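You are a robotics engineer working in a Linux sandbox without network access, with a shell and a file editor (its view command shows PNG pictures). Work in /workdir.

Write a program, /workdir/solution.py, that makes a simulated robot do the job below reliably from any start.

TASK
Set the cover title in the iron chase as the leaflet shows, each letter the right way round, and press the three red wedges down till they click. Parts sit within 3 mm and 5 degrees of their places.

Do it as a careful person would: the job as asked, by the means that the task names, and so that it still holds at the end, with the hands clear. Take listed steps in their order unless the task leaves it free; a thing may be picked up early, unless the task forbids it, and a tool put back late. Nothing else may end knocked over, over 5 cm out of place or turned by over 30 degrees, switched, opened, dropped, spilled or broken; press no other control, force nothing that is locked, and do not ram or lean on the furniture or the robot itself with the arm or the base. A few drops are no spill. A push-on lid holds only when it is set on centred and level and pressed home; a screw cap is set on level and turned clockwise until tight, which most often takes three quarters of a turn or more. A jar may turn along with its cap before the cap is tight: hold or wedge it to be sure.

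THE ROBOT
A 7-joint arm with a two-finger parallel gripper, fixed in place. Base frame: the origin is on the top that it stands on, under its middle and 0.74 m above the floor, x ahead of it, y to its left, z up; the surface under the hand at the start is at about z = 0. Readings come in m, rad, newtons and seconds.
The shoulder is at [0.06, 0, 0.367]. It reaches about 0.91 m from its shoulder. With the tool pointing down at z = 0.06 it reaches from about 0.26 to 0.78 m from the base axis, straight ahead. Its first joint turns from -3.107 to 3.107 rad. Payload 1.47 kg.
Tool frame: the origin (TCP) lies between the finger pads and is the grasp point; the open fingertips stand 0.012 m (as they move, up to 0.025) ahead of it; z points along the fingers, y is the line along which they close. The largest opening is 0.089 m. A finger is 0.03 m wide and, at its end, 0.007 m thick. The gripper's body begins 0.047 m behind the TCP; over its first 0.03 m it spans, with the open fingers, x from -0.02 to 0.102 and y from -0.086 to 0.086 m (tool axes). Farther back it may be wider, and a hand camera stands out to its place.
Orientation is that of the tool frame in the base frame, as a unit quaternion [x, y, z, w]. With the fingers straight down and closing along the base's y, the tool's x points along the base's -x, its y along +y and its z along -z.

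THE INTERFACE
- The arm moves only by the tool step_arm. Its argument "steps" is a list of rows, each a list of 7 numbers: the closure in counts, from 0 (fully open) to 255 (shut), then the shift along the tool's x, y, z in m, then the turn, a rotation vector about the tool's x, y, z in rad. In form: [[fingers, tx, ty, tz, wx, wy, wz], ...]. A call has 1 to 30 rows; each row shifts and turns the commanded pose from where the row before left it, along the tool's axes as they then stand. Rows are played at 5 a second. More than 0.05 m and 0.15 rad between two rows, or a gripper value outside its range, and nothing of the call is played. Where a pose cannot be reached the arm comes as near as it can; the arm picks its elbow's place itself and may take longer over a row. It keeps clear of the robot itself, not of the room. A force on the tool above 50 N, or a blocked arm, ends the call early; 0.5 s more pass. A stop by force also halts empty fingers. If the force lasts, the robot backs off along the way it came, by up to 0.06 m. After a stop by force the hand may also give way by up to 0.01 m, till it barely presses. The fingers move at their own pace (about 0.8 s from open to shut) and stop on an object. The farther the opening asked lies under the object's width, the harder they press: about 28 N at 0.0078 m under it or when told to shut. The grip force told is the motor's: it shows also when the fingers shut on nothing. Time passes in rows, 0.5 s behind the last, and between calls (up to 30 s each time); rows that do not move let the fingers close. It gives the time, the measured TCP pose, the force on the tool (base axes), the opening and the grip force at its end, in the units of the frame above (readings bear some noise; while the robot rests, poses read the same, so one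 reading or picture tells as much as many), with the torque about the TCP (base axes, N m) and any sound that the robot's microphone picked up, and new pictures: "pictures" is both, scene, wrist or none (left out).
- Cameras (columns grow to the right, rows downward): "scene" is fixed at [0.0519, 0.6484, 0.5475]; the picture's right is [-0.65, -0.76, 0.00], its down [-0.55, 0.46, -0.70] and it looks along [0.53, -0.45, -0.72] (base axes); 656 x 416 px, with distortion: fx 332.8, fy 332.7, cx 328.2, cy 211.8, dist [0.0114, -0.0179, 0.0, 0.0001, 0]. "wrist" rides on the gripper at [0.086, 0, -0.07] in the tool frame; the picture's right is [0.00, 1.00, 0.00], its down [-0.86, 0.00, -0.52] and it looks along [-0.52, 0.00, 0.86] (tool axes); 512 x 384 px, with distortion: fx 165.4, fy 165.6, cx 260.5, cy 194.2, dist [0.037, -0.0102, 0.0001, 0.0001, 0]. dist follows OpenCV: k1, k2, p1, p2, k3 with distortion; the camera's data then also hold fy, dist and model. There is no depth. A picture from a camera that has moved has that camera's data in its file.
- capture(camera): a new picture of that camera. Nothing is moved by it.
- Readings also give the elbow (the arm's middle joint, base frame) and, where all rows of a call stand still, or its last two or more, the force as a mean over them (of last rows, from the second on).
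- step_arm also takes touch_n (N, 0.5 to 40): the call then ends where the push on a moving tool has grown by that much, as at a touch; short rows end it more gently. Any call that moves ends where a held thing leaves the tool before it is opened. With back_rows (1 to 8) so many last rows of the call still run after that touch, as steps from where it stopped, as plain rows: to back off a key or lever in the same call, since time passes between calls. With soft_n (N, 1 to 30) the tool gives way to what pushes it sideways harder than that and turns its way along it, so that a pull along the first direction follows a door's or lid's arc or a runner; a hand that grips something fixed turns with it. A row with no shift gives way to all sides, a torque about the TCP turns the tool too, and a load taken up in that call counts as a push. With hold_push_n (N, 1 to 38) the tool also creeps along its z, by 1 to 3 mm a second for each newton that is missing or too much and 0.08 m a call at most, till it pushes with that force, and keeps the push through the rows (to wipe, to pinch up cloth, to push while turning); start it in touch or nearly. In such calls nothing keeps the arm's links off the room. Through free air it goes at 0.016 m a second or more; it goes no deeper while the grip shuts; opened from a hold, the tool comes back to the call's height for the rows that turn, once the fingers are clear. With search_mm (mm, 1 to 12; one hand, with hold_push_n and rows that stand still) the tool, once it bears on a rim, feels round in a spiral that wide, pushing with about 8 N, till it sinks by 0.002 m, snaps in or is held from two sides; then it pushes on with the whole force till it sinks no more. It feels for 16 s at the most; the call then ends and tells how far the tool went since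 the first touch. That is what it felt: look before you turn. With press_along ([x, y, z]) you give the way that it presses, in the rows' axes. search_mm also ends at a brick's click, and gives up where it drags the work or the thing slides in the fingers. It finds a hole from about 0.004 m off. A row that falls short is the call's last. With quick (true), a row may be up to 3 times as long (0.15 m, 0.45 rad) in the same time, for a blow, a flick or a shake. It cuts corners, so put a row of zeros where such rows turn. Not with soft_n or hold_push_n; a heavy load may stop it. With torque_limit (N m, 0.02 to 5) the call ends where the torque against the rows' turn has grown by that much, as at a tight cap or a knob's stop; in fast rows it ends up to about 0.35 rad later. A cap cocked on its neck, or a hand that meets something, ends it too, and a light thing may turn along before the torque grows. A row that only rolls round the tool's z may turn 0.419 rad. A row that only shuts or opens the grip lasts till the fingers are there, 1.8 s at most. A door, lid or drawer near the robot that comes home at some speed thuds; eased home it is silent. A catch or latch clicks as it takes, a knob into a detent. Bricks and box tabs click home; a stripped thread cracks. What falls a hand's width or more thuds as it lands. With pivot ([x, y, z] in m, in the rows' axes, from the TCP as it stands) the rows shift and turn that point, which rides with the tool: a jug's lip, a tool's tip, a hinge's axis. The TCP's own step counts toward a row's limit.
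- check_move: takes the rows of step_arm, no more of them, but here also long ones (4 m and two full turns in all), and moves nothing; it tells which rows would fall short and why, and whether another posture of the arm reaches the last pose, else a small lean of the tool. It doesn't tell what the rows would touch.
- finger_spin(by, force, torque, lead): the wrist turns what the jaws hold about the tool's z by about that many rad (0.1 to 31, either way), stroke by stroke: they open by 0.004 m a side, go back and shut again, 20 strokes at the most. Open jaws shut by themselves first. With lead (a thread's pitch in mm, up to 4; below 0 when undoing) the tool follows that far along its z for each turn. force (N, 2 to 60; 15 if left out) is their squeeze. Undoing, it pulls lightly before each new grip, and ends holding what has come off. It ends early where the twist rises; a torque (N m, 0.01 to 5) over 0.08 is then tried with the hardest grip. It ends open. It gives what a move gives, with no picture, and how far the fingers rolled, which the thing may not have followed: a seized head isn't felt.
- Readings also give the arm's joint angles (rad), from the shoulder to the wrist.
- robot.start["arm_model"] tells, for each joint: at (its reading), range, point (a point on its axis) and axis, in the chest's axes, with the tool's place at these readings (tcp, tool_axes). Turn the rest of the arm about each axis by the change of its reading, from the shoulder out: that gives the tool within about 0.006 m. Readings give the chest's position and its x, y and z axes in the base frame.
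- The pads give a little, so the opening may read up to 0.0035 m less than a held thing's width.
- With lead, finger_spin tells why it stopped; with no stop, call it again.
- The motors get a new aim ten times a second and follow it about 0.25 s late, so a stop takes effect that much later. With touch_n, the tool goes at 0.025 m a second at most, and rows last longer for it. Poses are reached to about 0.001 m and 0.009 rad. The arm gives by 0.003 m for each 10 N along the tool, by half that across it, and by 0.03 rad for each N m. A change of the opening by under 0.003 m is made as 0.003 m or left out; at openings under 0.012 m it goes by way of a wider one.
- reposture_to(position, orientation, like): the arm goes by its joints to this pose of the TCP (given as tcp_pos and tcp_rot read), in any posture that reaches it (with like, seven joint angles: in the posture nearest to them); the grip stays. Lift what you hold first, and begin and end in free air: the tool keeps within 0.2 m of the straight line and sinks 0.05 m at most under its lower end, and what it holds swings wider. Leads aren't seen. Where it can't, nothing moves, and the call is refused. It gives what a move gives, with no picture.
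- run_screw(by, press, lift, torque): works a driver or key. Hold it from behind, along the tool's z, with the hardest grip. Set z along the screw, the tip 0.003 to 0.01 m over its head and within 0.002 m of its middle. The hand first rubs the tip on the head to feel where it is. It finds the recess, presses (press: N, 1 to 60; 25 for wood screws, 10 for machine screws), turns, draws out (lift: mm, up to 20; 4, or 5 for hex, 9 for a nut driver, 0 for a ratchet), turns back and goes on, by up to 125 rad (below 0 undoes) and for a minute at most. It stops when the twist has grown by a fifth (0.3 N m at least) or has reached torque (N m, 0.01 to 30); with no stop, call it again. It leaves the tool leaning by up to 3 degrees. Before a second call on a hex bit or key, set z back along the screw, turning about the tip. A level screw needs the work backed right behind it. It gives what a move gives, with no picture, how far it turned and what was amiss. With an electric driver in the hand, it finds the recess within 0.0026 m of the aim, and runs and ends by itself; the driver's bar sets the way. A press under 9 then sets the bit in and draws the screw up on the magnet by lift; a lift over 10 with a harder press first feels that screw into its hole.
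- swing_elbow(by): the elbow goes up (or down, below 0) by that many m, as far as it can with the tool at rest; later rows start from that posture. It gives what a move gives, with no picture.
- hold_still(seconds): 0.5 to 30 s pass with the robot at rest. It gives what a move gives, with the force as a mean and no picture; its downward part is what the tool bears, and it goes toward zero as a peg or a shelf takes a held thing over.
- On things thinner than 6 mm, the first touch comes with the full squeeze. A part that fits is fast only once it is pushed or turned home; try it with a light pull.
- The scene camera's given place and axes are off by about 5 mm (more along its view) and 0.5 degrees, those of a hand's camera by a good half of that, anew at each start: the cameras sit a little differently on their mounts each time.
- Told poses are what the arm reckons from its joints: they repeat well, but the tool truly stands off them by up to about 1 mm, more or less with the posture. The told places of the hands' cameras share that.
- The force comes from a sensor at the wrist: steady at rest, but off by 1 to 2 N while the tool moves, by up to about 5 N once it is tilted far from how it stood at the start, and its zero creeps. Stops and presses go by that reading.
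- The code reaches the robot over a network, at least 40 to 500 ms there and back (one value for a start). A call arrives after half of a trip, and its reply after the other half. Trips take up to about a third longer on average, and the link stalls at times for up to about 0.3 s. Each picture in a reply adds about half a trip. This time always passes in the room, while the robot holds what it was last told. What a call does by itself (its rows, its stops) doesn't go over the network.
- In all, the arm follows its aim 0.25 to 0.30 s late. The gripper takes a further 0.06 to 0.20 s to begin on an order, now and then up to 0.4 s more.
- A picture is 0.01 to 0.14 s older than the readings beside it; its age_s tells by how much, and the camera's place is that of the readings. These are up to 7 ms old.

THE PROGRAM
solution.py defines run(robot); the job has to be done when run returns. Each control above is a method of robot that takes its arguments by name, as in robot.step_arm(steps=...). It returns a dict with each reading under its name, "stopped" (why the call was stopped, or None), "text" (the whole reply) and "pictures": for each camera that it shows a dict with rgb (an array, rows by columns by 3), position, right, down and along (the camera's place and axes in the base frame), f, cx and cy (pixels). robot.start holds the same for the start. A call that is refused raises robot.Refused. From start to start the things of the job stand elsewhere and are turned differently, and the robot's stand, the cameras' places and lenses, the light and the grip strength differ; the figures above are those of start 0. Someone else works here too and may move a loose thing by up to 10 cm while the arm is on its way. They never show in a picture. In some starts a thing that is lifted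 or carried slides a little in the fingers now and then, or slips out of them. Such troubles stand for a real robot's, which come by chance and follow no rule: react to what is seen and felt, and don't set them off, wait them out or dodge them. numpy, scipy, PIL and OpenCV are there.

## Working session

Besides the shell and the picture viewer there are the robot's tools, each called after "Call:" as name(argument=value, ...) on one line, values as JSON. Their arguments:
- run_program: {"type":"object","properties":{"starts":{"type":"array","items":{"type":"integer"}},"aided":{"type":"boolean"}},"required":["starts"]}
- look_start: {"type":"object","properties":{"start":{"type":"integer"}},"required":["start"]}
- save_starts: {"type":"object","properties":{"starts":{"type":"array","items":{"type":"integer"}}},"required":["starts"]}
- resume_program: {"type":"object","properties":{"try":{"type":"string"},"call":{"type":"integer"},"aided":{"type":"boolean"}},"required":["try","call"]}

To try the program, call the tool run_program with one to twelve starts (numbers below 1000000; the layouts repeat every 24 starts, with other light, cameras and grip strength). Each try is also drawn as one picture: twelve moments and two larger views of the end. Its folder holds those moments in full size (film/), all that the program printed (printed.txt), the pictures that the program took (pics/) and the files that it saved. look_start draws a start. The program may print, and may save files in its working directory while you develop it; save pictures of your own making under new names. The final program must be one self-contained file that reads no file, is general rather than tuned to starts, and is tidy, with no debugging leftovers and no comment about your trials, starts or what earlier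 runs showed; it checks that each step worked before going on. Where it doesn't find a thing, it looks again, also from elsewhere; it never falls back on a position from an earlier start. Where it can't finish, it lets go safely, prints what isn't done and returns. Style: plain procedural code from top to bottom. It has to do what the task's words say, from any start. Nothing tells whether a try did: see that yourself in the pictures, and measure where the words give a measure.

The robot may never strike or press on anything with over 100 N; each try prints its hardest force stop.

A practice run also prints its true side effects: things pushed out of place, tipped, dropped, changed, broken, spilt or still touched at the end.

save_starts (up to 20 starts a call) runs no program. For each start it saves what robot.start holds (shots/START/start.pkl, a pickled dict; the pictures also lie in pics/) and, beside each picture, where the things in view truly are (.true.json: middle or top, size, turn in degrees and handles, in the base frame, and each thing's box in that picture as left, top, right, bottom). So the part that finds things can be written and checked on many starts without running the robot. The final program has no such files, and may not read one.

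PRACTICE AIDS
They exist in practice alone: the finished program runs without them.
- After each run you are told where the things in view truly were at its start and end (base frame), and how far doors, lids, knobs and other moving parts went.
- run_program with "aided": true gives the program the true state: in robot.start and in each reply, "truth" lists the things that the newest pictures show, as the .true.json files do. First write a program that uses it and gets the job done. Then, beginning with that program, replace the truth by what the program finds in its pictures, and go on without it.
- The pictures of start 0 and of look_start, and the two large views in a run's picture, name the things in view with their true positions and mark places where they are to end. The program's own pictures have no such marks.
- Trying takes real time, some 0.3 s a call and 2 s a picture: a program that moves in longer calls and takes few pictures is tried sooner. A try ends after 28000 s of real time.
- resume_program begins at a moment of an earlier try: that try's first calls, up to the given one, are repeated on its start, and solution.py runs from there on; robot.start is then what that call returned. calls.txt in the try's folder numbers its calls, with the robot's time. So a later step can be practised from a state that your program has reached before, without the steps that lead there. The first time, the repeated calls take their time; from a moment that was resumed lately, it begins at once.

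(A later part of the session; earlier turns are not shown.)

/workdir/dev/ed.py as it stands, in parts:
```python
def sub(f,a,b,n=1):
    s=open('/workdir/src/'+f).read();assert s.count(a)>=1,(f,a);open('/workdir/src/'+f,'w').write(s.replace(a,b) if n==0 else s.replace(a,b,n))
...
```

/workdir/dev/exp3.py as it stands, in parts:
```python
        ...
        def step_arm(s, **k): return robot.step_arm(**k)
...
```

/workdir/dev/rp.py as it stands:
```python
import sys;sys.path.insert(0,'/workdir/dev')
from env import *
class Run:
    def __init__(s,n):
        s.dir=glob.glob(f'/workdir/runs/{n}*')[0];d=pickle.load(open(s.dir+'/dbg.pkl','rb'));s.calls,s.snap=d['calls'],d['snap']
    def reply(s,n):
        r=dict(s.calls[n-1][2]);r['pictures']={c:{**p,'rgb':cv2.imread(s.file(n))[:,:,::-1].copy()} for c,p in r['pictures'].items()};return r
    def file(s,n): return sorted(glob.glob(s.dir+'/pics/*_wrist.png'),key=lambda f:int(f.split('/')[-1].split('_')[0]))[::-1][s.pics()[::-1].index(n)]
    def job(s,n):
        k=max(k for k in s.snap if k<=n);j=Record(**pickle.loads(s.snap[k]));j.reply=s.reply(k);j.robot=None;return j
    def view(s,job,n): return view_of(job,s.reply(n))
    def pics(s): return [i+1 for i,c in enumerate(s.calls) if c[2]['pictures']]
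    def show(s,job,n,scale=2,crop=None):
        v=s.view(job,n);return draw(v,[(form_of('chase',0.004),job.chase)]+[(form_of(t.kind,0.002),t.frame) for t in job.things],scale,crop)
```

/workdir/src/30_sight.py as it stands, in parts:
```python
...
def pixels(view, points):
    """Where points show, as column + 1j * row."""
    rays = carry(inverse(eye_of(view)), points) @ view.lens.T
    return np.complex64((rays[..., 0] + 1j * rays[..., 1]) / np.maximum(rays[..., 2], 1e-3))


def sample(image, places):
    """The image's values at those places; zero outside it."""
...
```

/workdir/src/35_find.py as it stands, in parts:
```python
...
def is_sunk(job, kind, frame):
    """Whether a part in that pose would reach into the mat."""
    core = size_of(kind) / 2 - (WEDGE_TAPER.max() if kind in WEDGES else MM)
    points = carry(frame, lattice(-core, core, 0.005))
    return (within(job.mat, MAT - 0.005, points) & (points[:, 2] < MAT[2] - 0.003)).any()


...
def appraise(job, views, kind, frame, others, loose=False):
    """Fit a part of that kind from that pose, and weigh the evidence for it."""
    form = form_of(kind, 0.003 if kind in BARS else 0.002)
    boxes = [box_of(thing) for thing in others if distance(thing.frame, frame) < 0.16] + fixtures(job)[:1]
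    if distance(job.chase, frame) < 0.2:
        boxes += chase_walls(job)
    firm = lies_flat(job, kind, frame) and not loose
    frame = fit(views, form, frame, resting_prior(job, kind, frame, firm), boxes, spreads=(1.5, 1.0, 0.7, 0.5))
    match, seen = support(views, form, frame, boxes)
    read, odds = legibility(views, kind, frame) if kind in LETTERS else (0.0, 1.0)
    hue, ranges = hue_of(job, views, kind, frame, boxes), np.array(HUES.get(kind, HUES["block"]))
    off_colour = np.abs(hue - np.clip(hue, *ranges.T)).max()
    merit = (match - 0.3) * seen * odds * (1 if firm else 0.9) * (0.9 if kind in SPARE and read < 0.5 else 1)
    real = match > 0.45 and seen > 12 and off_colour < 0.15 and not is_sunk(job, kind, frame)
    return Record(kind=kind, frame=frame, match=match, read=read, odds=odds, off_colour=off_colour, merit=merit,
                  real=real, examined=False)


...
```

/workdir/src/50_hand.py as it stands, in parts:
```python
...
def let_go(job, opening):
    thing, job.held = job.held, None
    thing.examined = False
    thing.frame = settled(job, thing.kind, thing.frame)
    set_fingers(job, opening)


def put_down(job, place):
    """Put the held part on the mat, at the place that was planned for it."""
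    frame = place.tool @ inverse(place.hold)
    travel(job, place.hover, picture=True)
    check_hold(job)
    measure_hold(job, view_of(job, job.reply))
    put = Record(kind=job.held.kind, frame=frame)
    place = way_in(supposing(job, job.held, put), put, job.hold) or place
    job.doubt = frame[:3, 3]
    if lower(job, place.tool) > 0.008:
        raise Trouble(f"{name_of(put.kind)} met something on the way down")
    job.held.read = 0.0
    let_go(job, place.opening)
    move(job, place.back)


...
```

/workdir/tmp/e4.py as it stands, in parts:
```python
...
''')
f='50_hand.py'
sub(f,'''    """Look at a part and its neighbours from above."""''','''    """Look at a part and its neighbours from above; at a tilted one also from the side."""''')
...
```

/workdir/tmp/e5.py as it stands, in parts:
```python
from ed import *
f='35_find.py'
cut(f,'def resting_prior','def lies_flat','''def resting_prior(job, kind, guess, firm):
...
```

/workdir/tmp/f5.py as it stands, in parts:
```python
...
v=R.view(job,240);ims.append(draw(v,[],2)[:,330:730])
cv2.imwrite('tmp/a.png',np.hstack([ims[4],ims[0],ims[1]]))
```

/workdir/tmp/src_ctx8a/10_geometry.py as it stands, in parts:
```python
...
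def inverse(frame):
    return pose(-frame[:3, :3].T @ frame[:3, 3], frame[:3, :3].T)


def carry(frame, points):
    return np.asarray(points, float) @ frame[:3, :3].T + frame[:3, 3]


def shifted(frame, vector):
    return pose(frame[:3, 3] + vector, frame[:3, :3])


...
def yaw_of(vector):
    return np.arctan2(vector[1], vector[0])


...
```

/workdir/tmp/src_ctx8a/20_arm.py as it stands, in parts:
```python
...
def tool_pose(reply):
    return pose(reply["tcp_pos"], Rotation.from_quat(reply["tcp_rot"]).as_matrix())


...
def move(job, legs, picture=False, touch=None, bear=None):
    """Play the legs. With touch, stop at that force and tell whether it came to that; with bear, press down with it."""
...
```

Call:
resume_program(try="031_start212", call=241, aided=true)

```text
start 212: the program ran to its end; ended at 543 s after 4 calls; force stops 0; side effects: none; picture: runs/037_start212/film.png
truly, at the start (base frame, m): iron chase middle [0.3, 0.29, 0.014], turned -90.0 degrees; letter n block middle [0.156, 0.626, 0.018], turned 69.0 degrees; letter e block middle [0.168, 0.327, 0.018], turned 18.0 degrees; letter d block middle [0.412, 0.456, 0.018], turned -175.0 degrees; letter r block middle [0.344, 0.511, 0.018], turned -12.0 degrees; letter a block middle [0.459, 0.291, 0.018], turned -69.0 degrees; letter g block middle [0.33, 0.629, 0.018], turned -173.0 degrees; flower block middle [0.431, 0.203, 0.018], turned -116.0 degrees; letter y block middle [0.415, 0.597, 0.018], turned 62.0 degrees; letter r block middle [0.278, 0.471, 0.018], turned 62.0 degrees; letter a block middle [0.145, 0.438, 0.015], turned 121.0 degrees; letter i block middle [0.43, 0.403, 0.018], turned 127.0 degrees; letter d block middle [0.139, 0.526, 0.012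], turned -5.0 degrees; flower block middle [0.197, 0.443, 0.018], turned -111.0 degrees; long bar middle [0.386, -0.024, 0.015], turned 172.0 degrees; long bar middle [0.31, 0.07, 0.015], turned -92.0 degrees
truly, at the end (base frame, m): iron chase middle [0.3, 0.29, 0.014], turned -90.0 degrees; letter n block middle [0.329, 0.362, 0.021], turned 90.0 degrees; letter e block middle [0.329, 0.342, 0.021], turned -90.0 degrees; letter d block middle [0.329, 0.321, 0.021], turned -90.0 degrees; letter a block middle [0.329, 0.277, 0.021], turned -90.0 degrees; letter g block middle [0.329, 0.254, 0.021], turned -90.0 degrees; flower block middle [0.431, 0.203, 0.018], turned -116.0 degrees; letter y block middle [0.415, 0.597, 0.018], turned 62.0 degrees; letter r block middle [0.329, 0.3, 0.021], turned -90.0 degrees; letter a block middle [0.144, 0.438, 0.015], turned 121.0 degrees; letter i block middle [0.43, 0.403, 0.018], turned 127.0 degrees; long bar middle [0.386, -0.024, 0.015], turned 172.0 degrees; long bar middle [0.351, 0.306, 0.018], turned -90.0 degrees; thin strip middle [0.276, 0.494, 0.01], turned -7.0 degrees; side bar middle [0.384, 0.031, 0.015], turned 8.0 degrees; short wedge middle [0.404, -0.112, 0.016], turned -93.0 degrees
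0 0.0 0 0.018 (0.018, 0.5) [([0.276, 0.494, 0.01], 90)]
```

```bash
cd /workdir; cat > solution.py <<'E'
import numpy as np
from scipy.spatial.transform import Rotation
def run(robot):
    R=Rotation.from_quat(robot.start['tcp_rot']).as_matrix(); up=R[2]
    def go(c, dz, n, rest=0, spin=0.0, **k):
        return robot.step_arm(steps=[[c,*(up*dz/n).tolist(),0,spin/n,0]]*n+[[c,0,0,0,0,0,0]]*rest, **k)
    cl=lambda w:255*(1-w/0.089)
    for i,(lift,spin) in enumerate([(0.0012,0),(0.0012,0.008),(0.0012,-0.016),(0.0012,0.016),(0.002,-0.008),(0.002,0.008),(0.002,-0.016),(0.0006,0.016),(0.0006,-0.008),(0.0006,-0.008),(0,0.008),(0,0.008),(0,-0.016),(0,0.008)]):
        if i:
            go(255,0,1,1); go(255,0.006,2,1,spin)
            r=go(255,-0.012,15,touch_n=3.5)
        else: r=robot.start
        z=r['tcp_pos'][2];f0=r['contact_force']
        if lift: r=go(255,lift,2,2)
        f=r['contact_force']
        go(cl(0.032),0,2)
        r=go(cl(0.032),0,1,pictures='scene')
        t=[(x['centre'],x.get('tilt')) for x in r['truth'] if 'strip' in x['name']]
        print(i,lift,spin,z,r['tcp_pos'][2],f0,f,t)
        if t and t[0][0][2]<0.05: break
E
```

```text
(no output)
```

Call:
resume_program(try="031_start212", call=241, aided=true)

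```text
start 212: the program ran to its end; ended at 659 s after 77 calls; force stops 0; side effects: none; picture: runs/038_start212/film.png
truly, at the start (base frame, m): iron chase middle [0.3, 0.29, 0.014], turned -90.0 degrees; letter n block middle [0.156, 0.626, 0.018], turned 69.0 degrees; letter e block middle [0.168, 0.327, 0.018], turned 18.0 degrees; letter d block middle [0.412, 0.456, 0.018], turned -175.0 degrees; letter r block middle [0.344, 0.511, 0.018], turned -12.0 degrees; letter a block middle [0.459, 0.291, 0.018], turned -69.0 degrees; letter g block middle [0.33, 0.629, 0.018], turned -173.0 degrees; flower block middle [0.431, 0.203, 0.018], turned -116.0 degrees; letter y block middle [0.415, 0.597, 0.018], turned 62.0 degrees; letter r block middle [0.278, 0.471, 0.018], turned 62.0 degrees; letter a block middle [0.145, 0.438, 0.015], turned 121.0 degrees; letter i block middle [0.43, 0.403, 0.018], turned 127.0 degrees; letter d block middle [0.139, 0.526, 0.012], turned -5.0 degrees; flower block middle [0.197, 0.443, 0.018], turned -111.0 degrees; long bar middle [0.386, -0.024, 0.015], turned 172.0 degrees; long bar middle [0.31, 0.07, 0.015], turned -92.0 degrees
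truly, at the end (base frame, m): iron chase middle [0.3, 0.29, 0.014], turned -90.0 degrees; letter n block middle [0.329, 0.362, 0.021], turned 90.0 degrees; letter e block middle [0.329, 0.342, 0.021], turned -90.0 degrees; letter d block middle [0.329, 0.321, 0.021], turned -90.0 degrees; letter a block middle [0.329, 0.277, 0.021], turned -90.0 degrees; letter g block middle [0.329, 0.254, 0.021], turned -90.0 degrees; flower block middle [0.431, 0.203, 0.018], turned -116.0 degrees; letter y block middle [0.415, 0.597, 0.018], turned 62.0 degrees; letter r block middle [0.329, 0.3, 0.021], turned -90.0 degrees; letter a block middle [0.144, 0.438, 0.015], turned 121.0 degrees; letter i block middle [0.43, 0.403, 0.018], turned 127.0 degrees; long bar middle [0.386, -0.024, 0.015], turned 172.0 degrees; long bar middle [0.351, 0.306, 0.018], turned -90.0 degrees; thin strip middle [0.345, 0.486, 0.07], turned 2.0 degrees; side bar middle [0.384, 0.031, 0.015], turned 8.0 degrees; short wedge middle [0.404, -0.112, 0.016], turned -93.0 degrees
0 0.0012 0 0.1275 0.1283 [0.5, -0.2, 0.4] [0.5, -0.2, -0.4] [([0.349, 0.486, 0.07], 90)]
1 0.0012 0.008 0.1284 0.1293 [0.6, -0.2, 0.4] [0.5, 0.0, -0.6] [([0.348, 0.485, 0.07], 90)]
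2 0.0012 -0.016 0.1286 0.1297 [0.6, -0.3, 0.8] [0.8, 0.0, -0.2] [([0.349, 0.485, 0.07], 90)]
3 0.0012 0.016 0.1299 0.1306 [0.8, -0.2, 0.4] [0.6, 0.0, -0.5] [([0.347, 0.486, 0.07], 90)]
4 0.002 -0.008 0.1307 0.1327 [0.4, -0.1, 0.3] [0.6, 0.0, -0.4] [([0.347, 0.486, 0.07], 90)]
5 0.002 0.008 0.1327 0.1348 [0.7, -0.2, 0.2] [0.3, 0.0, -0.5] [([0.347, 0.486, 0.07], 90)]
6 0.002 -0.016 0.1346 0.1365 [0.9, -0.1, 0.0] [0.6, 0.0, -0.7] [([0.347, 0.485, 0.07], 90)]
7 0.0006 0.016 0.1369 0.1375 [0.5, 0.1, 0.2] [0.2, 0.1, -0.6] [([0.345, 0.486, 0.07], 90)]
8 0.0006 -0.008 0.1376 0.1384 [0.5, 0.1, 0.2] [0.5, 0.2, -0.4] [([0.344, 0.485, 0.07], 90)]
9 0.0006 -0.008 0.1384 0.1391 [0.6, 0.1, -0.1] [0.6, 0.1, -0.5] [([0.345, 0.485, 0.07], 90)]
10 0 0.008 0.1393 0.1393 [0.7, 0.0, 0.4] [0.7, 0.0, 0.4] [([0.344, 0.486, 0.07], 90)]
11 0 0.008 0.1392 0.1391 [0.8, -0.1, 0.2] [0.8, -0.1, 0.2] [([0.344, 0.486, 0.07], 90)]
12 0 -0.016 0.1387 0.1387 [0.7, -0.3, 0.1] [0.7, -0.3, 0.1] [([0.345, 0.486, 0.071], 90)]
13 0 0.008 0.1391 0.1391 [0.6, 0.1, 0.6] [0.6, 0.1, 0.6] [([0.345, 0.486, 0.07], 90)]
```

```bash
cd /workdir; export OMP_NUM_THREADS=1 OPENBLAS_NUM_THREADS=1; PYTHONPATH=dev python - <<'E'
from ed import *
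sub('50_hand.py','''    job.held.read = 0.0
    let_go(job, place.opening)
''','''    move(job, [leg(shifted(job.aim, 0.0012 * UP), step=0.0006, rest=2)])  # let go under load, a part may spring over
    job.held.read = 0.0
    let_go(job, place.opening)
''')
sub('35_find.py','''    real = match > 0.45 and seen > 12 and off_colour < 0.15 and not is_sunk(job, kind, frame)
''','''    real = match > (0.36 if read > LEGIBLE else 0.45) and seen > 12 and off_colour < 0.15 \\
        and not is_sunk(job, kind, frame)
''')
E
awk 'length>120{print FILENAME":"FNR": "$0}' src/*.py; python dev/build.py dbg
```

```text
2178 lines
```

Call:
run_program(starts=[192,193,194,196,198,199,200,201])

```text
start 192: the program ran to its end; ended at 1413 s after 662 calls; force stops 0; side effects: none; picture: runs/039_start192/film.png
truly, at the start (base frame, m): iron chase middle [0.314, 0.168, 0.014], turned -36.0 degrees; letter n block middle [0.495, 0.469, 0.015], turned 149.0 degrees; letter e block middle [0.203, 0.485, 0.018], turned 32.0 degrees; letter d block middle [0.47, 0.323, 0.018], turned -178.0 degrees; letter r block middle [0.382, 0.324, 0.018], turned -26.0 degrees; letter a block middle [0.403, 0.409, 0.018], turned -113.0 degrees; letter g block middle [0.219, 0.603, 0.018], turned 32.0 degrees; flower block middle [0.329, 0.441, 0.018], turned 68.0 degrees; letter y block middle [0.405, 0.629, 0.018], turned 2.0 degrees; letter r block middle [0.276, 0.608, 0.018], turned -20.0 degrees; letter a block middle [0.164, 0.553, 0.018], turned -27.0 degrees; letter i block middle [0.27, 0.312, 0.018], turned -99.0 degrees; letter d block middle [0.324, 0.652, 0.015], turned 41.0 degrees; flower block middle [0.251, 0.376, 0.018], turned -128.0 degrees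; long bar middle [0.455, -0.238, 0.015], turned -170.0 degrees; long bar middle [0.277, -0.041, 0.015], turned 50.0 degrees
truly, at the end (base frame, m): iron chase middle [0.314, 0.168, 0.014], turned -36.0 degrees; letter n block middle [0.273, 0.234, 0.021], turned 144.0 degrees; letter e block middle [0.289, 0.222, 0.021], turned -36.0 degrees; letter d block middle [0.306, 0.21, 0.021], turned -36.0 degrees; letter r block middle [0.323, 0.197, 0.021], turned -36.0 degrees; letter a block middle [0.341, 0.184, 0.021], turned -36.0 degrees; letter g block middle [0.36, 0.171, 0.021], turned -36.0 degrees; flower block middle [0.341, 0.138, 0.021], turned -36.0 degrees; letter y block middle [0.263, 0.194, 0.021], turned -36.0 degrees; letter r block middle [0.28, 0.181, 0.021], turned -36.0 degrees; letter a block middle [0.299, 0.168, 0.021], turned -36.0 degrees; letter i block middle [0.313, 0.158, 0.021], turned 144.0 degrees; letter d block middle [0.326, 0.148, 0.021], turned -36.0 degrees; flower block middle [0.248, 0.204, 0.021], turned 144.0 degrees; long bar middle [0.281, 0.153, 0.018], turned 144.0 degrees; long bar middle [0.33, 0.22, 0.018], turned -36.0 degrees
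The title is set and the wedges have clicked.
cpu 72 mem 335 real 1915 s, sim 1413 s, troubles 4

start 193: the program ran to its end; ended at 1772 s after 786 calls; force stops 0; side effects: none; picture: runs/039_start193/film.png
truly, at the start (base frame, m): iron chase middle [0.3, 0.29, 0.014], turned -90.0 degrees; letter n block middle [0.435, 0.345, 0.018], turned 64.0 degrees; letter e block middle [0.458, 0.48, 0.018], turned 25.0 degrees; letter d block middle [0.315, 0.728, 0.018], turned 16.0 degrees; letter r block middle [0.474, 0.535, 0.018], turned -140.0 degrees; letter a block middle [0.204, 0.68, 0.018], turned -110.0 degrees; letter g block middle [0.471, 0.586, 0.018], turned -177.0 degrees; flower block middle [0.421, 0.295, 0.018], turned 112.0 degrees; letter y block middle [0.13, 0.583, 0.011], turned 162.0 degrees; letter r block middle [0.366, 0.455, 0.018], turned 172.0 degrees; letter a block middle [0.192, 0.735, 0.018], turned -103.0 degrees; letter i block middle [0.287, 0.509, 0.018], turned 170.0 degrees; letter d block middle [0.226, 0.416, 0.018], turned -91.0 degrees; flower block middle [0.156, 0.628, 0.018], turned 11.0 degrees; long bar middle [0.442, 0.04, 0.015], turned -119.0 degrees; long bar middle [0.262, 0.07, 0.015], turned -113.0 degrees
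truly, at the end (base frame, m): iron chase middle [0.3, 0.291, 0.014], turned -90.0 degrees; letter n block middle [0.329, 0.363, 0.021], turned 90.0 degrees; letter e block middle [0.329, 0.342, 0.021], turned -90.0 degrees; letter d block middle [0.291, 0.269, 0.021], turned -90.0 degrees; letter r block middle [0.291, 0.326, 0.021], turned -90.0 degrees; letter a block middle [0.329, 0.278, 0.021], turned -90.0 degrees; letter g block middle [0.329, 0.255, 0.021], turned -90.0 degrees; flower block middle [0.291, 0.366, 0.021], turned 90.0 degrees; letter y block middle [0.291, 0.347, 0.021], turned -90.0 degrees; letter r block middle [0.329, 0.3, 0.021], turned -90.0 degrees; letter a block middle [0.291, 0.303, 0.021], turned -90.0 degrees; letter i block middle [0.291, 0.286, 0.021], turned -90.0 degrees; letter d block middle [0.329, 0.322, 0.021], turned -90.0 degrees; flower block middle [0.291, 0.251, 0.021], turned 90.0 degrees; long bar middle [0.352, 0.308, 0.018], turned -90.0 degrees; long bar middle [0.269, 0.308, 0.018], turned -90.0 degrees
The title is set and the wedges have clicked.
cpu 88 mem 341 real 2440 s, sim 1772 s, troubles 2

start 194: the program ran to its end; ended at 1375 s after 564 calls; force stops 0; side effects: none; picture: runs/039_start194/film.png
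truly, at the start (base frame, m): iron chase middle [0.29, 0.206, 0.014], turned -91.0 degrees; letter n block middle [0.425, 0.1, 0.018], turned 116.0 degrees; letter e block middle [0.448, 0.462, 0.018], turned -59.0 degrees; letter d block middle [0.245, 0.625, 0.018], turned 3.0 degrees; letter r block middle [0.317, 0.613, 0.018], turned 67.0 degrees; letter a block middle [0.331, 0.341, 0.018], turned 26.0 degrees; letter g block middle [0.159, 0.418, 0.018], turned -113.0 degrees; flower block middle [0.176, 0.217, 0.018], turned 133.0 degrees; letter y block middle [0.16, 0.517, 0.018], turned 32.0 degrees; letter r block middle [0.198, 0.624, 0.018], turned 35.0 degrees; letter a block middle [0.157, 0.341, 0.018], turned -66.0 degrees; letter i block middle [0.379, 0.467, 0.018], turned 148.0 degrees; letter d block middle [0.356, 0.421, 0.018], turned -117.0 degrees; flower block middle [0.271, 0.34, 0.018], turned -178.0 degrees; long bar middle [0.474, -0.073, 0.015], turned -157.0 degrees; long bar middle [0.254, -0.01, 0.015], turned 64.0 degrees
truly, at the end (base frame, m): iron chase middle [0.29, 0.205, 0.014], turned -91.0 degrees; letter n block middle [0.321, 0.277, 0.021], turned -91.0 degrees; letter e block middle [0.32, 0.256, 0.021], turned -91.0 degrees; letter d block middle [0.281, 0.184, 0.021], turned -91.0 degrees; letter r block middle [0.319, 0.214, 0.021], turned -91.0 degrees; letter a block middle [0.319, 0.192, 0.021], turned -91.0 degrees; letter g block middle [0.318, 0.169, 0.021], turned -91.0 degrees; flower block middle [0.28, 0.166, 0.021], turned 89.0 degrees; letter y block middle [0.282, 0.262, 0.021], turned -91.0 degrees; letter r block middle [0.282, 0.24, 0.021], turned -91.0 degrees; letter a block middle [0.281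, 0.218, 0.021], turned -91.0 degrees; letter i block middle [0.281, 0.201, 0.021], turned -91.0 degrees; letter d block middle [0.32, 0.236, 0.021], turned -91.0 degrees; flower block middle [0.283, 0.281, 0.021], turned -91.0 degrees; long bar middle [0.259, 0.224, 0.018], turned -91.0 degrees; long bar middle [0.342, 0.222, 0.018], turned 89.0 degrees
The title is set and the wedges have clicked.
cpu 64 mem 328 real 2016 s, sim 1375 s, troubles 0

start 196: the program ran to its end; ended at 1689 s after 712 calls; force stops 0; side effects: none; picture: runs/039_start196/film.png
truly, at the start (base frame, m): iron chase middle [0.3, 0.24, 0.014], turned -90.0 degrees; letter n block middle [0.403, 0.315, 0.018], turned -14.0 degrees; letter e block middle [0.264, 0.409, 0.018], turned -26.0 degrees; letter d block middle [0.48, 0.627, 0.018], turned -123.0 degrees; letter r block middle [0.174, 0.697, 0.016], turned 6.0 degrees; letter a block middle [0.452, 0.502, 0.018], turned 85.0 degrees; letter g block middle [0.148, 0.528, 0.016], turned -132.0 degrees; flower block middle [0.389, 0.712, 0.007], turned 63.0 degrees; letter y block middle [0.179, 0.297, 0.018], turned -9.0 degrees; letter r block middle [0.158, 0.463, 0.018], turned 86.0 degrees; letter a block middle [0.148, 0.349, 0.016], turned -70.0 degrees; letter i block middle [0.276, 0.655, 0.018], turned 10.0 degrees; letter d block middle [0.403, 0.449, 0.018], turned -149.0 degrees; flower block middle [0.208, 0.366, 0.018], turned -176.0 degrees; long bar middle [0.44, 0.102, 0.015], turned -114.0 degrees; long bar middle [0.491, -0.017, 0.015], turned 157.0 degrees
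truly, at the end (base frame, m): iron chase middle [0.3, 0.24, 0.014], turned -90.0 degrees; letter n block middle [0.329, 0.312, 0.021], turned 90.0 degrees; letter e block middle [0.329, 0.292, 0.021], turned -90.0 degrees; letter d block middle [0.291, 0.219, 0.021], turned -90.0 degrees; letter r block middle [0.291, 0.275, 0.021], turned -90.0 degrees; letter a block middle [0.291, 0.253, 0.021], turned -90.0 degrees; letter g block middle [0.329, 0.205, 0.021], turned -90.0 degrees; flower block middle [0.291, 0.201, 0.021], turned -90.0 degrees; letter y block middle [0.291, 0.297, 0.021], turned -90.0 degrees; letter r block middle [0.329, 0.25, 0.021], turned -90.0 degrees; letter a block middle [0.329, 0.227, 0.021], turned -90.0 degrees; letter i block middle [0.291, 0.235, 0.021], turned 90.0 degrees; letter d block middle [0.329, 0.271, 0.021], turned -90.0 degrees; flower block middle [0.291, 0.315, 0.021], turned -90.0 degrees; long bar middle [0.352, 0.258, 0.018], turned -90.0 degrees; long bar middle [0.269, 0.258, 0.018], turned -90.0 degrees
The title is set and the wedges have clicked.
cpu 84 mem 344 real 2338 s, sim 1689 s, troubles 1

start 198: the program ran to its end; ended at 1260 s after 539 calls; force stops 0; side effects: none; picture: runs/039_start198/film.png
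truly, at the start (base frame, m): iron chase middle [0.319, 0.18, 0.014], turned -3.0 degrees; letter n block middle [0.453, 0.335, 0.018], turned -135.0 degrees; letter e block middle [0.467, 0.401, 0.018], turned -2.0 degrees; letter d block middle [0.433, 0.464, 0.018], turned -35.0 degrees; letter r block middle [0.23, 0.623, 0.018], turned 29.0 degrees; letter a block middle [0.361, 0.447, 0.018], turned -105.0 degrees; letter g block middle [0.332, 0.32, 0.018], turned 22.0 degrees; flower block middle [0.291, 0.428, 0.018], turned 57.0 degrees; letter y block middle [0.188, 0.31, 0.018], turned 133.0 degrees; letter r block middle [0.178, 0.58, 0.018], turned 18.0 degrees; letter a block middle [0.327, 0.643, 0.018], turned -130.0 degrees; letter i block middle [0.428, 0.387, 0.018], turned 131.0 degrees; letter d block middle [0.204, 0.53, 0.018], turned -149.0 degrees; flower block middle [0.268, 0.329, 0.018], turned 28.0 degrees; long bar middle [0.326, -0.117, 0.015], turned -175.0 degrees; long bar middle [0.403, -0.031, 0.015], turned 126.0 degrees
truly, at the end (base frame, m): iron chase middle [0.319, 0.181, 0.014], turned -3.0 degrees; letter n block middle [0.249, 0.213, 0.021], turned 177.0 degrees; letter e block middle [0.269, 0.212, 0.021], turned -3.0 degrees; letter d block middle [0.29, 0.211, 0.021], turned -3.0 degrees; letter r block middle [0.284, 0.173, 0.021], turned -3.0 degrees; letter a block middle [0.334, 0.209, 0.021], turned -3.0 degrees; letter g block middle [0.356, 0.208, 0.021], turned -3.0 degrees; flower block middle [0.358, 0.17, 0.021], turned -3.0 degrees; letter y block middle [0.262, 0.175, 0.021], turned -3.0 degrees; letter r block middle [0.311, 0.21, 0.021], turned -3.0 degrees; letter a block middle [0.306, 0.172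, 0.021], turned -3.0 degrees; letter i block middle [0.324, 0.171, 0.021], turned -3.0 degrees; letter d block middle [0.341, 0.17, 0.021], turned -3.0 degrees; flower block middle [0.244, 0.176, 0.021], turned -3.0 degrees; long bar middle [0.3, 0.15, 0.018], turned 177.0 degrees; long bar middle [0.304, 0.233, 0.018], turned 177.0 degrees
The title is set and the wedges have clicked.
cpu 61 mem 329 real 1836 s, sim 1260 s, troubles 0

start 199: the program ran to its end; ended at 1478 s after 666 calls; force stops 0; side effects: none; picture: runs/039_start199/film.png
truly, at the start (base frame, m): iron chase middle [0.289, 0.224, 0.014], turned 8.0 degrees; letter n block middle [0.441, 0.405, 0.018], turned 26.0 degrees; letter e block middle [0.192, 0.552, 0.018], turned 67.0 degrees; letter d block middle [0.33, 0.546, 0.018], turned 74.0 degrees; letter r block middle [0.295, 0.657, 0.018], turned 159.0 degrees; letter a block middle [0.341, 0.386, 0.018], turned -2.0 degrees; letter g block middle [0.373, 0.443, 0.018], turned 111.0 degrees; flower block middle [0.385, 0.557, 0.018], turned -170.0 degrees; letter y block middle [0.148, 0.608, 0.018], turned 111.0 degrees; letter r block middle [0.291, 0.393, 0.018], turned -103.0 degrees; letter a block middle [0.208, 0.406, 0.018], turned 53.0 degrees; letter i block middle [0.456, 0.596, 0.018], turned 166.0 degrees; letter d block middle [0.214, 0.677, 0.018], turned 165.0 degrees; flower block middle [0.443, 0.208, 0.018], turned -168.0 degrees; long bar middle [0.201, -0.13, 0.015], turned 88.0 degrees; long bar middle [0.236, 0.064, 0.015], turned 36.0 degrees
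truly, at the end (base frame, m): iron chase middle [0.289, 0.225, 0.014], turned 8.0 degrees; letter n block middle [0.214, 0.244, 0.021], turned 8.0 degrees; letter e block middle [0.234, 0.246, 0.021], turned 8.0 degrees; letter d block middle [0.254, 0.249, 0.021], turned 8.0 degrees; letter r block middle [0.256, 0.211, 0.021], turned 8.0 degrees; letter a block middle [0.298, 0.255, 0.021], turned 8.0 degrees; letter g block middle [0.321, 0.258, 0.021], turned 8.0 degrees; flower block middle [0.33, 0.221, 0.021], turned -172.0 degrees; letter y block middle [0.234, 0.208, 0.021], turned 8.0 degrees; letter r block middle [0.276, 0.252, 0.021], turned 8.0 degrees; letter a block middle [0.278, 0.214, 0.021], turned 8.0 degrees; letter i block middle [0.296, 0.216, 0.021], turned 8.0 degrees; letter d block middle [0.312, 0.219, 0.021], turned 8.0 degrees; flower block middle [0.216, 0.205, 0.021], turned -172.0 degrees; long bar middle [0.276, 0.191, 0.018], turned -172.0 degrees; long bar middle [0.265, 0.273, 0.018], turned 8.0 degrees
The title is set and the wedges have clicked.
cpu 69 mem 335 real 2108 s, sim 1478 s, troubles 1

start 200: the program ran to its end; ended at 1071 s after 494 calls; force stops 0; side effects: none; picture: runs/039_start200/film.png
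truly, at the start (base frame, m): iron chase middle [0.3, 0.29, 0.014], turned -90.0 degrees; letter n block middle [0.176, 0.407, 0.018], turned -150.0 degrees; letter e block middle [0.293, 0.526, 0.018], turned 157.0 degrees; letter d block middle [0.409, 0.386, 0.018], turned -102.0 degrees; letter r block middle [0.352, 0.636, 0.018], turned -82.0 degrees; letter a block middle [0.467, 0.598, 0.018], turned 120.0 degrees; letter g block middle [0.158, 0.591, 0.018], turned 173.0 degrees; flower block middle [0.398, 0.221, 0.018], turned -176.0 degrees; letter y block middle [0.339, 0.457, 0.018], turned -121.0 degrees; letter r block middle [0.261, 0.419, 0.018], turned 177.0 degrees; letter a block middle [0.161, 0.485, 0.018], turned 144.0 degrees; letter i block middle [0.388, 0.483, 0.018], turned 14.0 degrees; letter d block middle [0.239, 0.603, 0.018], turned -28.0 degrees; flower block middle [0.358, 0.148, 0.018], turned 108.0 degrees; long bar middle [0.452, 0.097, 0.015], turned 73.0 degrees; long bar middle [0.3, 0.061, 0.015], turned 101.0 degrees
truly, at the end (base frame, m): iron chase middle [0.302, 0.29, 0.014], turned -90.0 degrees; letter n block middle [0.33, 0.362, 0.021], turned -90.0 degrees; letter e block middle [0.33, 0.342, 0.021], turned -90.0 degrees; letter d block middle [0.33, 0.321, 0.021], turned -90.0 degrees; letter r block middle [0.286, 0.323, 0.021], turned -93.0 degrees; letter a block middle [0.285, 0.301, 0.021], turned -93.0 degrees; letter g block middle [0.335, 0.229, 0.021], turned -65.0 degrees; flower block middle [0.289, 0.364, 0.021], turned 87.0 degrees; letter y block middle [0.288, 0.345, 0.021], turned -93.0 degrees; letter r block middle [0.326, 0.288, 0.021], turned -53.0 degrees; letter a block middle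 [0.327, 0.261, 0.021], turned -64.0 degrees; letter i block middle [0.284, 0.283, 0.021], turned 87.0 degrees; letter d block middle [0.283, 0.267, 0.021], turned -93.0 degrees; flower block middle [0.282, 0.248, 0.021], turned 87.0 degrees; long bar middle [0.263, 0.308, 0.018], turned 87.0 degrees; long bar middle [0.353, 0.307, 0.018], turned 90.0 degrees
Stopped: the letter R could not be got into its place.
Not done: the letter R is not seen in its place; the letter A is not seen in its place; the letter G is not seen in its place; the thin strip is 6.7 mm and 4 degrees off; a flower block is 3.5 mm and 2 degrees off; the letter Y is 4.7 mm and 2 degrees off; the letter R is 5.8 mm and 4 degrees off; the letter A is 6.8 mm and 3 degrees off; the letter I is 8.2 mm and 3 degrees off; the letter D is 9.2 mm and 4 degrees off; a flower block is 10.5 mm and 3 degrees off; the long bar is 6.2 mm and 3 degrees off; the side bar is 2.5 mm and 17 degrees off; the short wedge is not seen in its place; the short wedge is not seen in its place; the long wedge is not seen in its place.
cpu 62 mem 327 real 1558 s, sim 1071 s, troubles 24

start 201: the program ran to its end; ended at 1556 s after 658 calls; force stops 0; side effects: none; picture: runs/039_start201/film.png
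truly, at the start (base frame, m): iron chase middle [0.296, 0.266, 0.014], turned -90.0 degrees; letter n block middle [0.189, 0.594, 0.018], turned -63.0 degrees; letter e block middle [0.429, 0.317, 0.018], turned 99.0 degrees; letter d block middle [0.314, 0.707, 0.018], turned 23.0 degrees; letter r block middle [0.167, 0.652, 0.018], turned -64.0 degrees; letter a block middle [0.415, 0.423, 0.018], turned 163.0 degrees; letter g block middle [0.407, 0.499, 0.018], turned -114.0 degrees; flower block middle [0.426, 0.374, 0.018], turned -38.0 degrees; letter y block middle [0.392, 0.709, 0.018], turned 51.0 degrees; letter r block middle [0.183, 0.362, 0.018], turned -106.0 degrees; letter a block middle [0.233, 0.742, 0.012], turned 85.0 degrees; letter i block middle [0.414, 0.606, 0.018], turned 88.0 degrees; letter d block middle [0.316, 0.466, 0.018], turned -41.0 degrees; flower block middle [0.431, 0.569, 0.018], turned -106.0 degrees; long bar middle [0.398, 0.217, 0.015], turned 97.0 degrees; long bar middle [0.39, 0.117, 0.015], turned 11.0 degrees
truly, at the end (base frame, m): iron chase middle [0.296, 0.266, 0.014], turned -90.0 degrees; letter n block middle [0.325, 0.338, 0.021], turned -90.0 degrees; letter e block middle [0.325, 0.318, 0.021], turned -90.0 degrees; letter d block middle [0.287, 0.245, 0.021], turned -90.0 degrees; letter r block middle [0.287, 0.301, 0.021], turned -90.0 degrees; letter a block middle [0.325, 0.254, 0.021], turned -90.0 degrees; letter g block middle [0.325, 0.231, 0.021], turned -90.0 degrees; flower block middle [0.287, 0.341, 0.021], turned 90.0 degrees; letter y block middle [0.287, 0.323, 0.021], turned -90.0 degrees; letter r block middle [0.325, 0.276, 0.021], turned -90.0 degrees; letter a block middle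 [0.287, 0.279, 0.021], turned -90.0 degrees; letter i block middle [0.287, 0.261, 0.021], turned 90.0 degrees; letter d block middle [0.325, 0.298, 0.021], turned -90.0 degrees; flower block middle [0.287, 0.227, 0.021], turned -90.0 degrees; long bar middle [0.348, 0.284, 0.018], turned 90.0 degrees; long bar middle [0.265, 0.284, 0.018], turned 90.0 degrees
The title is set and the wedges have clicked.
cpu 76 mem 338 real 2044 s, sim 1556 s, troubles 0
```

```bash
cd /workdir; grep -n -m1 "TROUBLE" runs/039_start200/log.txt; grep -E "form |advance|TROUBLE|forget|found \[" runs/039_start200/log.txt | cut -c1-230 | sed -n '22,60p'
```

```text
312: 453 1008.6   TROUBLE in push : the fingers met something behind the side bar
 253  568.5 advance <Y>
 275  613.0   form G[1.5 0.3 1.1] Y[1.9 0.2 0.1] (10)
 275  613.0 advance <R>
 297  660.5   form  (11)
 297  660.5 advance <A>
 311  691.6 advance <A>
 319  706.4   forget [A [290.6 455.8  17.5] m0.70 r0.00]
 341  760.0   form  (12)
 341  760.0 advance <I>
 363  808.8   form  (6)
 363  808.8 advance <D>
 385  856.7   form  (7)
 385  856.7 advance <*>
 407  903.3   form th[1.5 0.1 0.2] (8)
 407  903.3 advance <long bar>
 432  960.6   form th[1.6 0.5 0.0] (9)
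 432  960.6 advance <side bar>
 453 1008.6   TROUBLE in push : the fingers met something behind the side bar
 461 1024.0   form lo[1.0 0.5 0.4] N[-1.6  0.3  0.5] E[-1.7  0.4  1.6] D[-0.7  0.3  2.2] RUNSEEN AUNSEEN GUNSEEN th[ 0.6 -7.0  5.9] *[-1.9 -2.7  0.9] Y[ 1.3 -4.0  1.7] R[ 1.0 -5.2  2.8] A[ 0.9 -6.4  1.5] I[ 1.6 -7.8  3.4] D[ 1.3 -
 461 1024.0   forget [side bar [313.2 230.9  18.0] m0.78 r0.00]
 461 1024.0 advance <R>
 461 1024.0    TROUBLE in push_poses : there is no room to push the letter R
 462 1029.7 advance <R>
 462 1029.7    TROUBLE in push_poses : there is no room to push the letter R
 463 1030.9 advance <R>
 463 1030.9    TROUBLE in push_poses : there is no room to push the letter R
 464 1032.2 advance <R>
 464 1032.2    TROUBLE in push_poses : there is no room to push the letter R
 465 1033.5 advance <R>
 465 1033.5    TROUBLE in push_poses : there is no room to push the letter R
 466 1034.7 advance <R>
 466 1034.7    TROUBLE in push_poses : there is no room to push the letter R
 467 1036.0 advance <R>
 467 1036.0    TROUBLE in push_poses : there is no room to push the letter R
 468 1037.4 advance <R>
 468 1037.4    TROUBLE in push_poses : there is no room to push the letter R
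 469 1038.6 advance <R>
 469 1038.6    TROUBLE in push_poses : there is no room to push the letter R
 470 1039.9 advance <R>
```

```bash
cd /workdir; export OMP_NUM_THREADS=1 OPENBLAS_NUM_THREADS=1; sed -n '/^ 407 .*advance/,/^ 461 .*advance/p' runs/039_start200/log.txt | sed 's/stopped in row \([0-9]*\): the force on the tool changed.*po.*\[/touch row \1 [/' | cut -c1-330; cat > tmp/f6.py <<'E'
import sys;sys.path.insert(0,'/workdir/dev')
from rp import *
R=Run(sys.argv[1]);ns=[int(a) for a in sys.argv[2:]]
ims=[]
for n in ns:
    job=R.job(n);v=R.view(job,n)
    xs,ys=np.meshgrid(np.arange(-0.11,0.11,0.0004),np.arange(0.085,-0.085,-0.0004))
    im=br(sample(v.rgb,pixels(v,carry(job.chase,np.stack([xs,ys,0*xs+0.015],-1)))));im=np.ascontiguousarray(im)
    cv2.putText(im,str(n),(5,20),0,0.7,(255,255,0),2);ims.append(im)
while len(ims)%2: ims.append(ims[0]*0)
cv2.imwrite('tmp/a.png',np.vstack([np.hstack(ims[i:i+2]) for i in range(0,len(ims),2)]))
E
python - <<'E'
import sys;sys.path.insert(0,'/workdir/dev')
from rp import *
R=Run('039_start200');print([n for n in R.pics() if n>420])
job=R.job(432)
for n in range(441,456):
    c=R.calls[n-1];t=inverse(job.chase)@tool_pose(c[2]);print(n,c[0],len(c[1].get('steps',[])),'%.1f'%c[2]['time_s'],np.round(t[:3,3]*1e3,1),'yaw %.1f'%np.degrees(yaw_of(t[:3,0])),np.round(c[2]['opening']*1e3,1),np.array(c[2]['contact_force'])@job.chase[:3,:3],(c[2]['stopped'] or '')[:20])
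E
```

```text
 407  903.3 advance <long bar>
 407  903.3  inspect [long bar [452.4  97.6  14.9] m0.74 r0.00]
 409  906.3   refresh [-0.1  0.2  0.0] [ 0.0  0.0 -0.0]
 409  906.3  set_in [long bar [452.1  97.5  14.9] m0.74 r0.00] <long bar>
 412  911.8    refresh [-0.2 -0.1 -0.0] [ 0.0 -0.0 -0.0]
 415  919.6    took: opening 14.9 width 15.0 q [ 0.1  0.3  0.0  2.6 -0.0  0.3 -1.1]
 417  922.3   in hand [-0.1  0.5  0.9] [ 0.6 -0.4  0.1]
 417  922.3   chase [-0.3  0.1  0.0] [ 0.0 -0.0 -0.1] match 0.76
 418  922.3      ! step_arm touch row 20 [0.0 0.6 0.1]
 418  927.1   lowered: off [-0.7  0.8 -0.6] [0.1 0.1 0.0] q [ 0.8  0.3 -0.0  2.8 -0.0 -0.0 -0.7]
 420  930.5  push [long bar [263.1 279.2  18.0] m0.74 r0.00] <long bar>
 424  936.2     ! step_arm touch row 21 [ 0.0 -0.2  0.1]
 425  944.3    pushed to [ 1.1 -5.2 -0.0] force [0.2 0.0 0.1]
 425  944.3  push [long bar [263.1 307.4  18.0] m0.74 r0.00] <long bar>
 429  952.4     ! step_arm touch row 10 [-1.1  1.0  0.2]
 430  958.0    pushed to [ 1.1  0.2 -0.0] force [-1.0 -1.1  0.2]
 432  960.6    chase [-0.0  0.0 -0.0] [0.0 0.0 0.0] match 0.62
 432  960.6   form th[1.6 0.5 0.0] (9)
 432  960.6    -> miss [ 0.3  0.5 -0.1] 0.1 deg things 23
 432  960.6 advance <side bar>
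 432  960.6  inspect [side bar [161.1 316.7  14.8] m0.78 r0.00]
 434  963.2   refresh [-1.6  0.4  0.1] [ 0.0 -0.0  0.0]
 434  963.2  set_in [side bar [160.2 318.0  14.8] m0.78 r0.00] <side bar>
 437  969.9    refresh [ 0.5 -0.0 -0.1] [0.0 0.0 0.1]
 440  977.3    took: opening 15.2 width 16.0 q [ 1.0  0.2  0.1  2.8 -0.0  0.2 -1.3]
 442  981.5   in hand [-3.2 -0.9  8.7] [-1.4 -3.3 -0.6]
 442  981.5   chase [0.4 1.8 0.0] [-0.0 -0.0 -0.1] match 0.62
 443  981.5      ! step_arm touch row 19 [-0.2  0.4  0.3]
 443  986.3   lowered: off [-0.0 -0.1 -1.2] [ 0.1 -0.3 -0.1] q [ 1.0  0.3 -0.2  2.9 -0.2 -0.1  1.1]
 445  989.1  push [side bar [295.1 230.8  18.0] m0.78 r0.00] <side bar>
 450 1002.0    pushed to [ 5.0  1.9 -0.0] force [-0.7 -0.3  0.1]
 450 1002.0  push [side bar [313.5 230.8  18.0] m0.78 r0.00] <side bar>
 453 1005.9     ! step_arm touch row 10 [0.2 0.8 0.9]
 453 1008.6   TROUBLE in push : the fingers met something behind the side bar
 453 1008.6 recover
 453 1008.6  free_hand
 454 1008.6     . hold_still [0.72, 0.29, -0.03, 2.74, 0.03, 0.12, 2.23]
 455 1011.1  look_round
 461 1024.0    chase [-0.1 -0.6 -0.0] [0.0 0.0 0.2] match 0.73
 461 1024.0   form lo[1.0 0.5 0.4] N[-1.6  0.3  0.5] E[-1.7  0.4  1.6] D[-0.7  0.3  2.2] RUNSEEN AUNSEEN GUNSEEN th[ 0.6 -7.0  5.9] *[-1.9 -2.7  0.9] Y[ 1.3 -4.0  1.7] R[ 1.0 -5.2  2.8] A[ 0.9 -6.4  1.5] I[ 1.6 -7.8  3.4] D[ 1.3 -8.8  3.6] *[  2.4 -10.0   3.0] lo[-0.4 -5.3  3.7] siUNSEEN (17)
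 461 1024.0   forget [side bar [313.2 230.9  18.0] m0.78 r0.00]
 461 1024.0 advance <R>
[432, 434, 437, 442, 457, 459, 461, 487, 489, 491, 493]
441 reposture_to 0 980.6 [ 59.7 -57.   68.3] yaw 90.3 15.2 [-0.8 -0.2 -0. ] 
442 step_arm 1 981.5 [ 59.8 -57.1  68.2] yaw 89.8 15.2 [-0.9 -0.   0.1] 
443 step_arm 19 986.3 [ 61.2 -54.5  36.7] yaw 89.2 14.9 [-0.4 -0.2  0.3] stopped in row 19: t
444 step_arm 2 987.5 [ 61.8 -54.1  37.3] yaw 89.1 18.8 [0.8 0.4 1.8] 
445 step_arm 5 989.1 [ 61.5 -54.6  62.1] yaw 89.1 19.1 [-0.6 -0.2 -0. ] 
446 step_arm 2 990.7 [ 61.2 -54.5  62.3] yaw 89.1 0.0 [-0.7 -0.1 -0. ] 
447 reposture_to 0 991.8 [ 60.4 -72.7  68. ] yaw 89.8 0.0 [-0.5 -0.1 -0. ] 
448 step_arm 12 994.8 [ 60.2 -72.3  33.6] yaw 89.8 0.0 [-0.6 -0.1  0.2] 
449 step_arm 18 999.0 [ 59.7 -50.8  33.6] yaw 89.8 0.0 [-0.7 -0.3  0.1] 
450 step_arm 12 1002.0 [ 59.8 -54.4  68.8] yaw 89.8 0.0 [-0.8 -0.2 -0. ] 
451 reposture_to 0 1004.5 [86.8 13.1 68.2] yaw -0.3 0.0 [-0.7 -0.2 -0.1] 
452 step_arm 2 1005.9 [86.8 13.  68.2] yaw -0.3 49.5 [-0.6 -0.1  0.1] 
453 step_arm 13 1008.6 [85.4 13.1 41. ] yaw 0.2 50.2 [-0.8  0.2  0.9] stopped in row 10: t
454 hold_still 0 1009.7 [85.5 13.1 41. ] yaw 0.2 49.5 [-0.9  0.3  1.1] 
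455 step_arm 4 1011.1 [86.2 13.2 59.1] yaw 0.2 49.5 [-0.5 -0.   0.1] 
```

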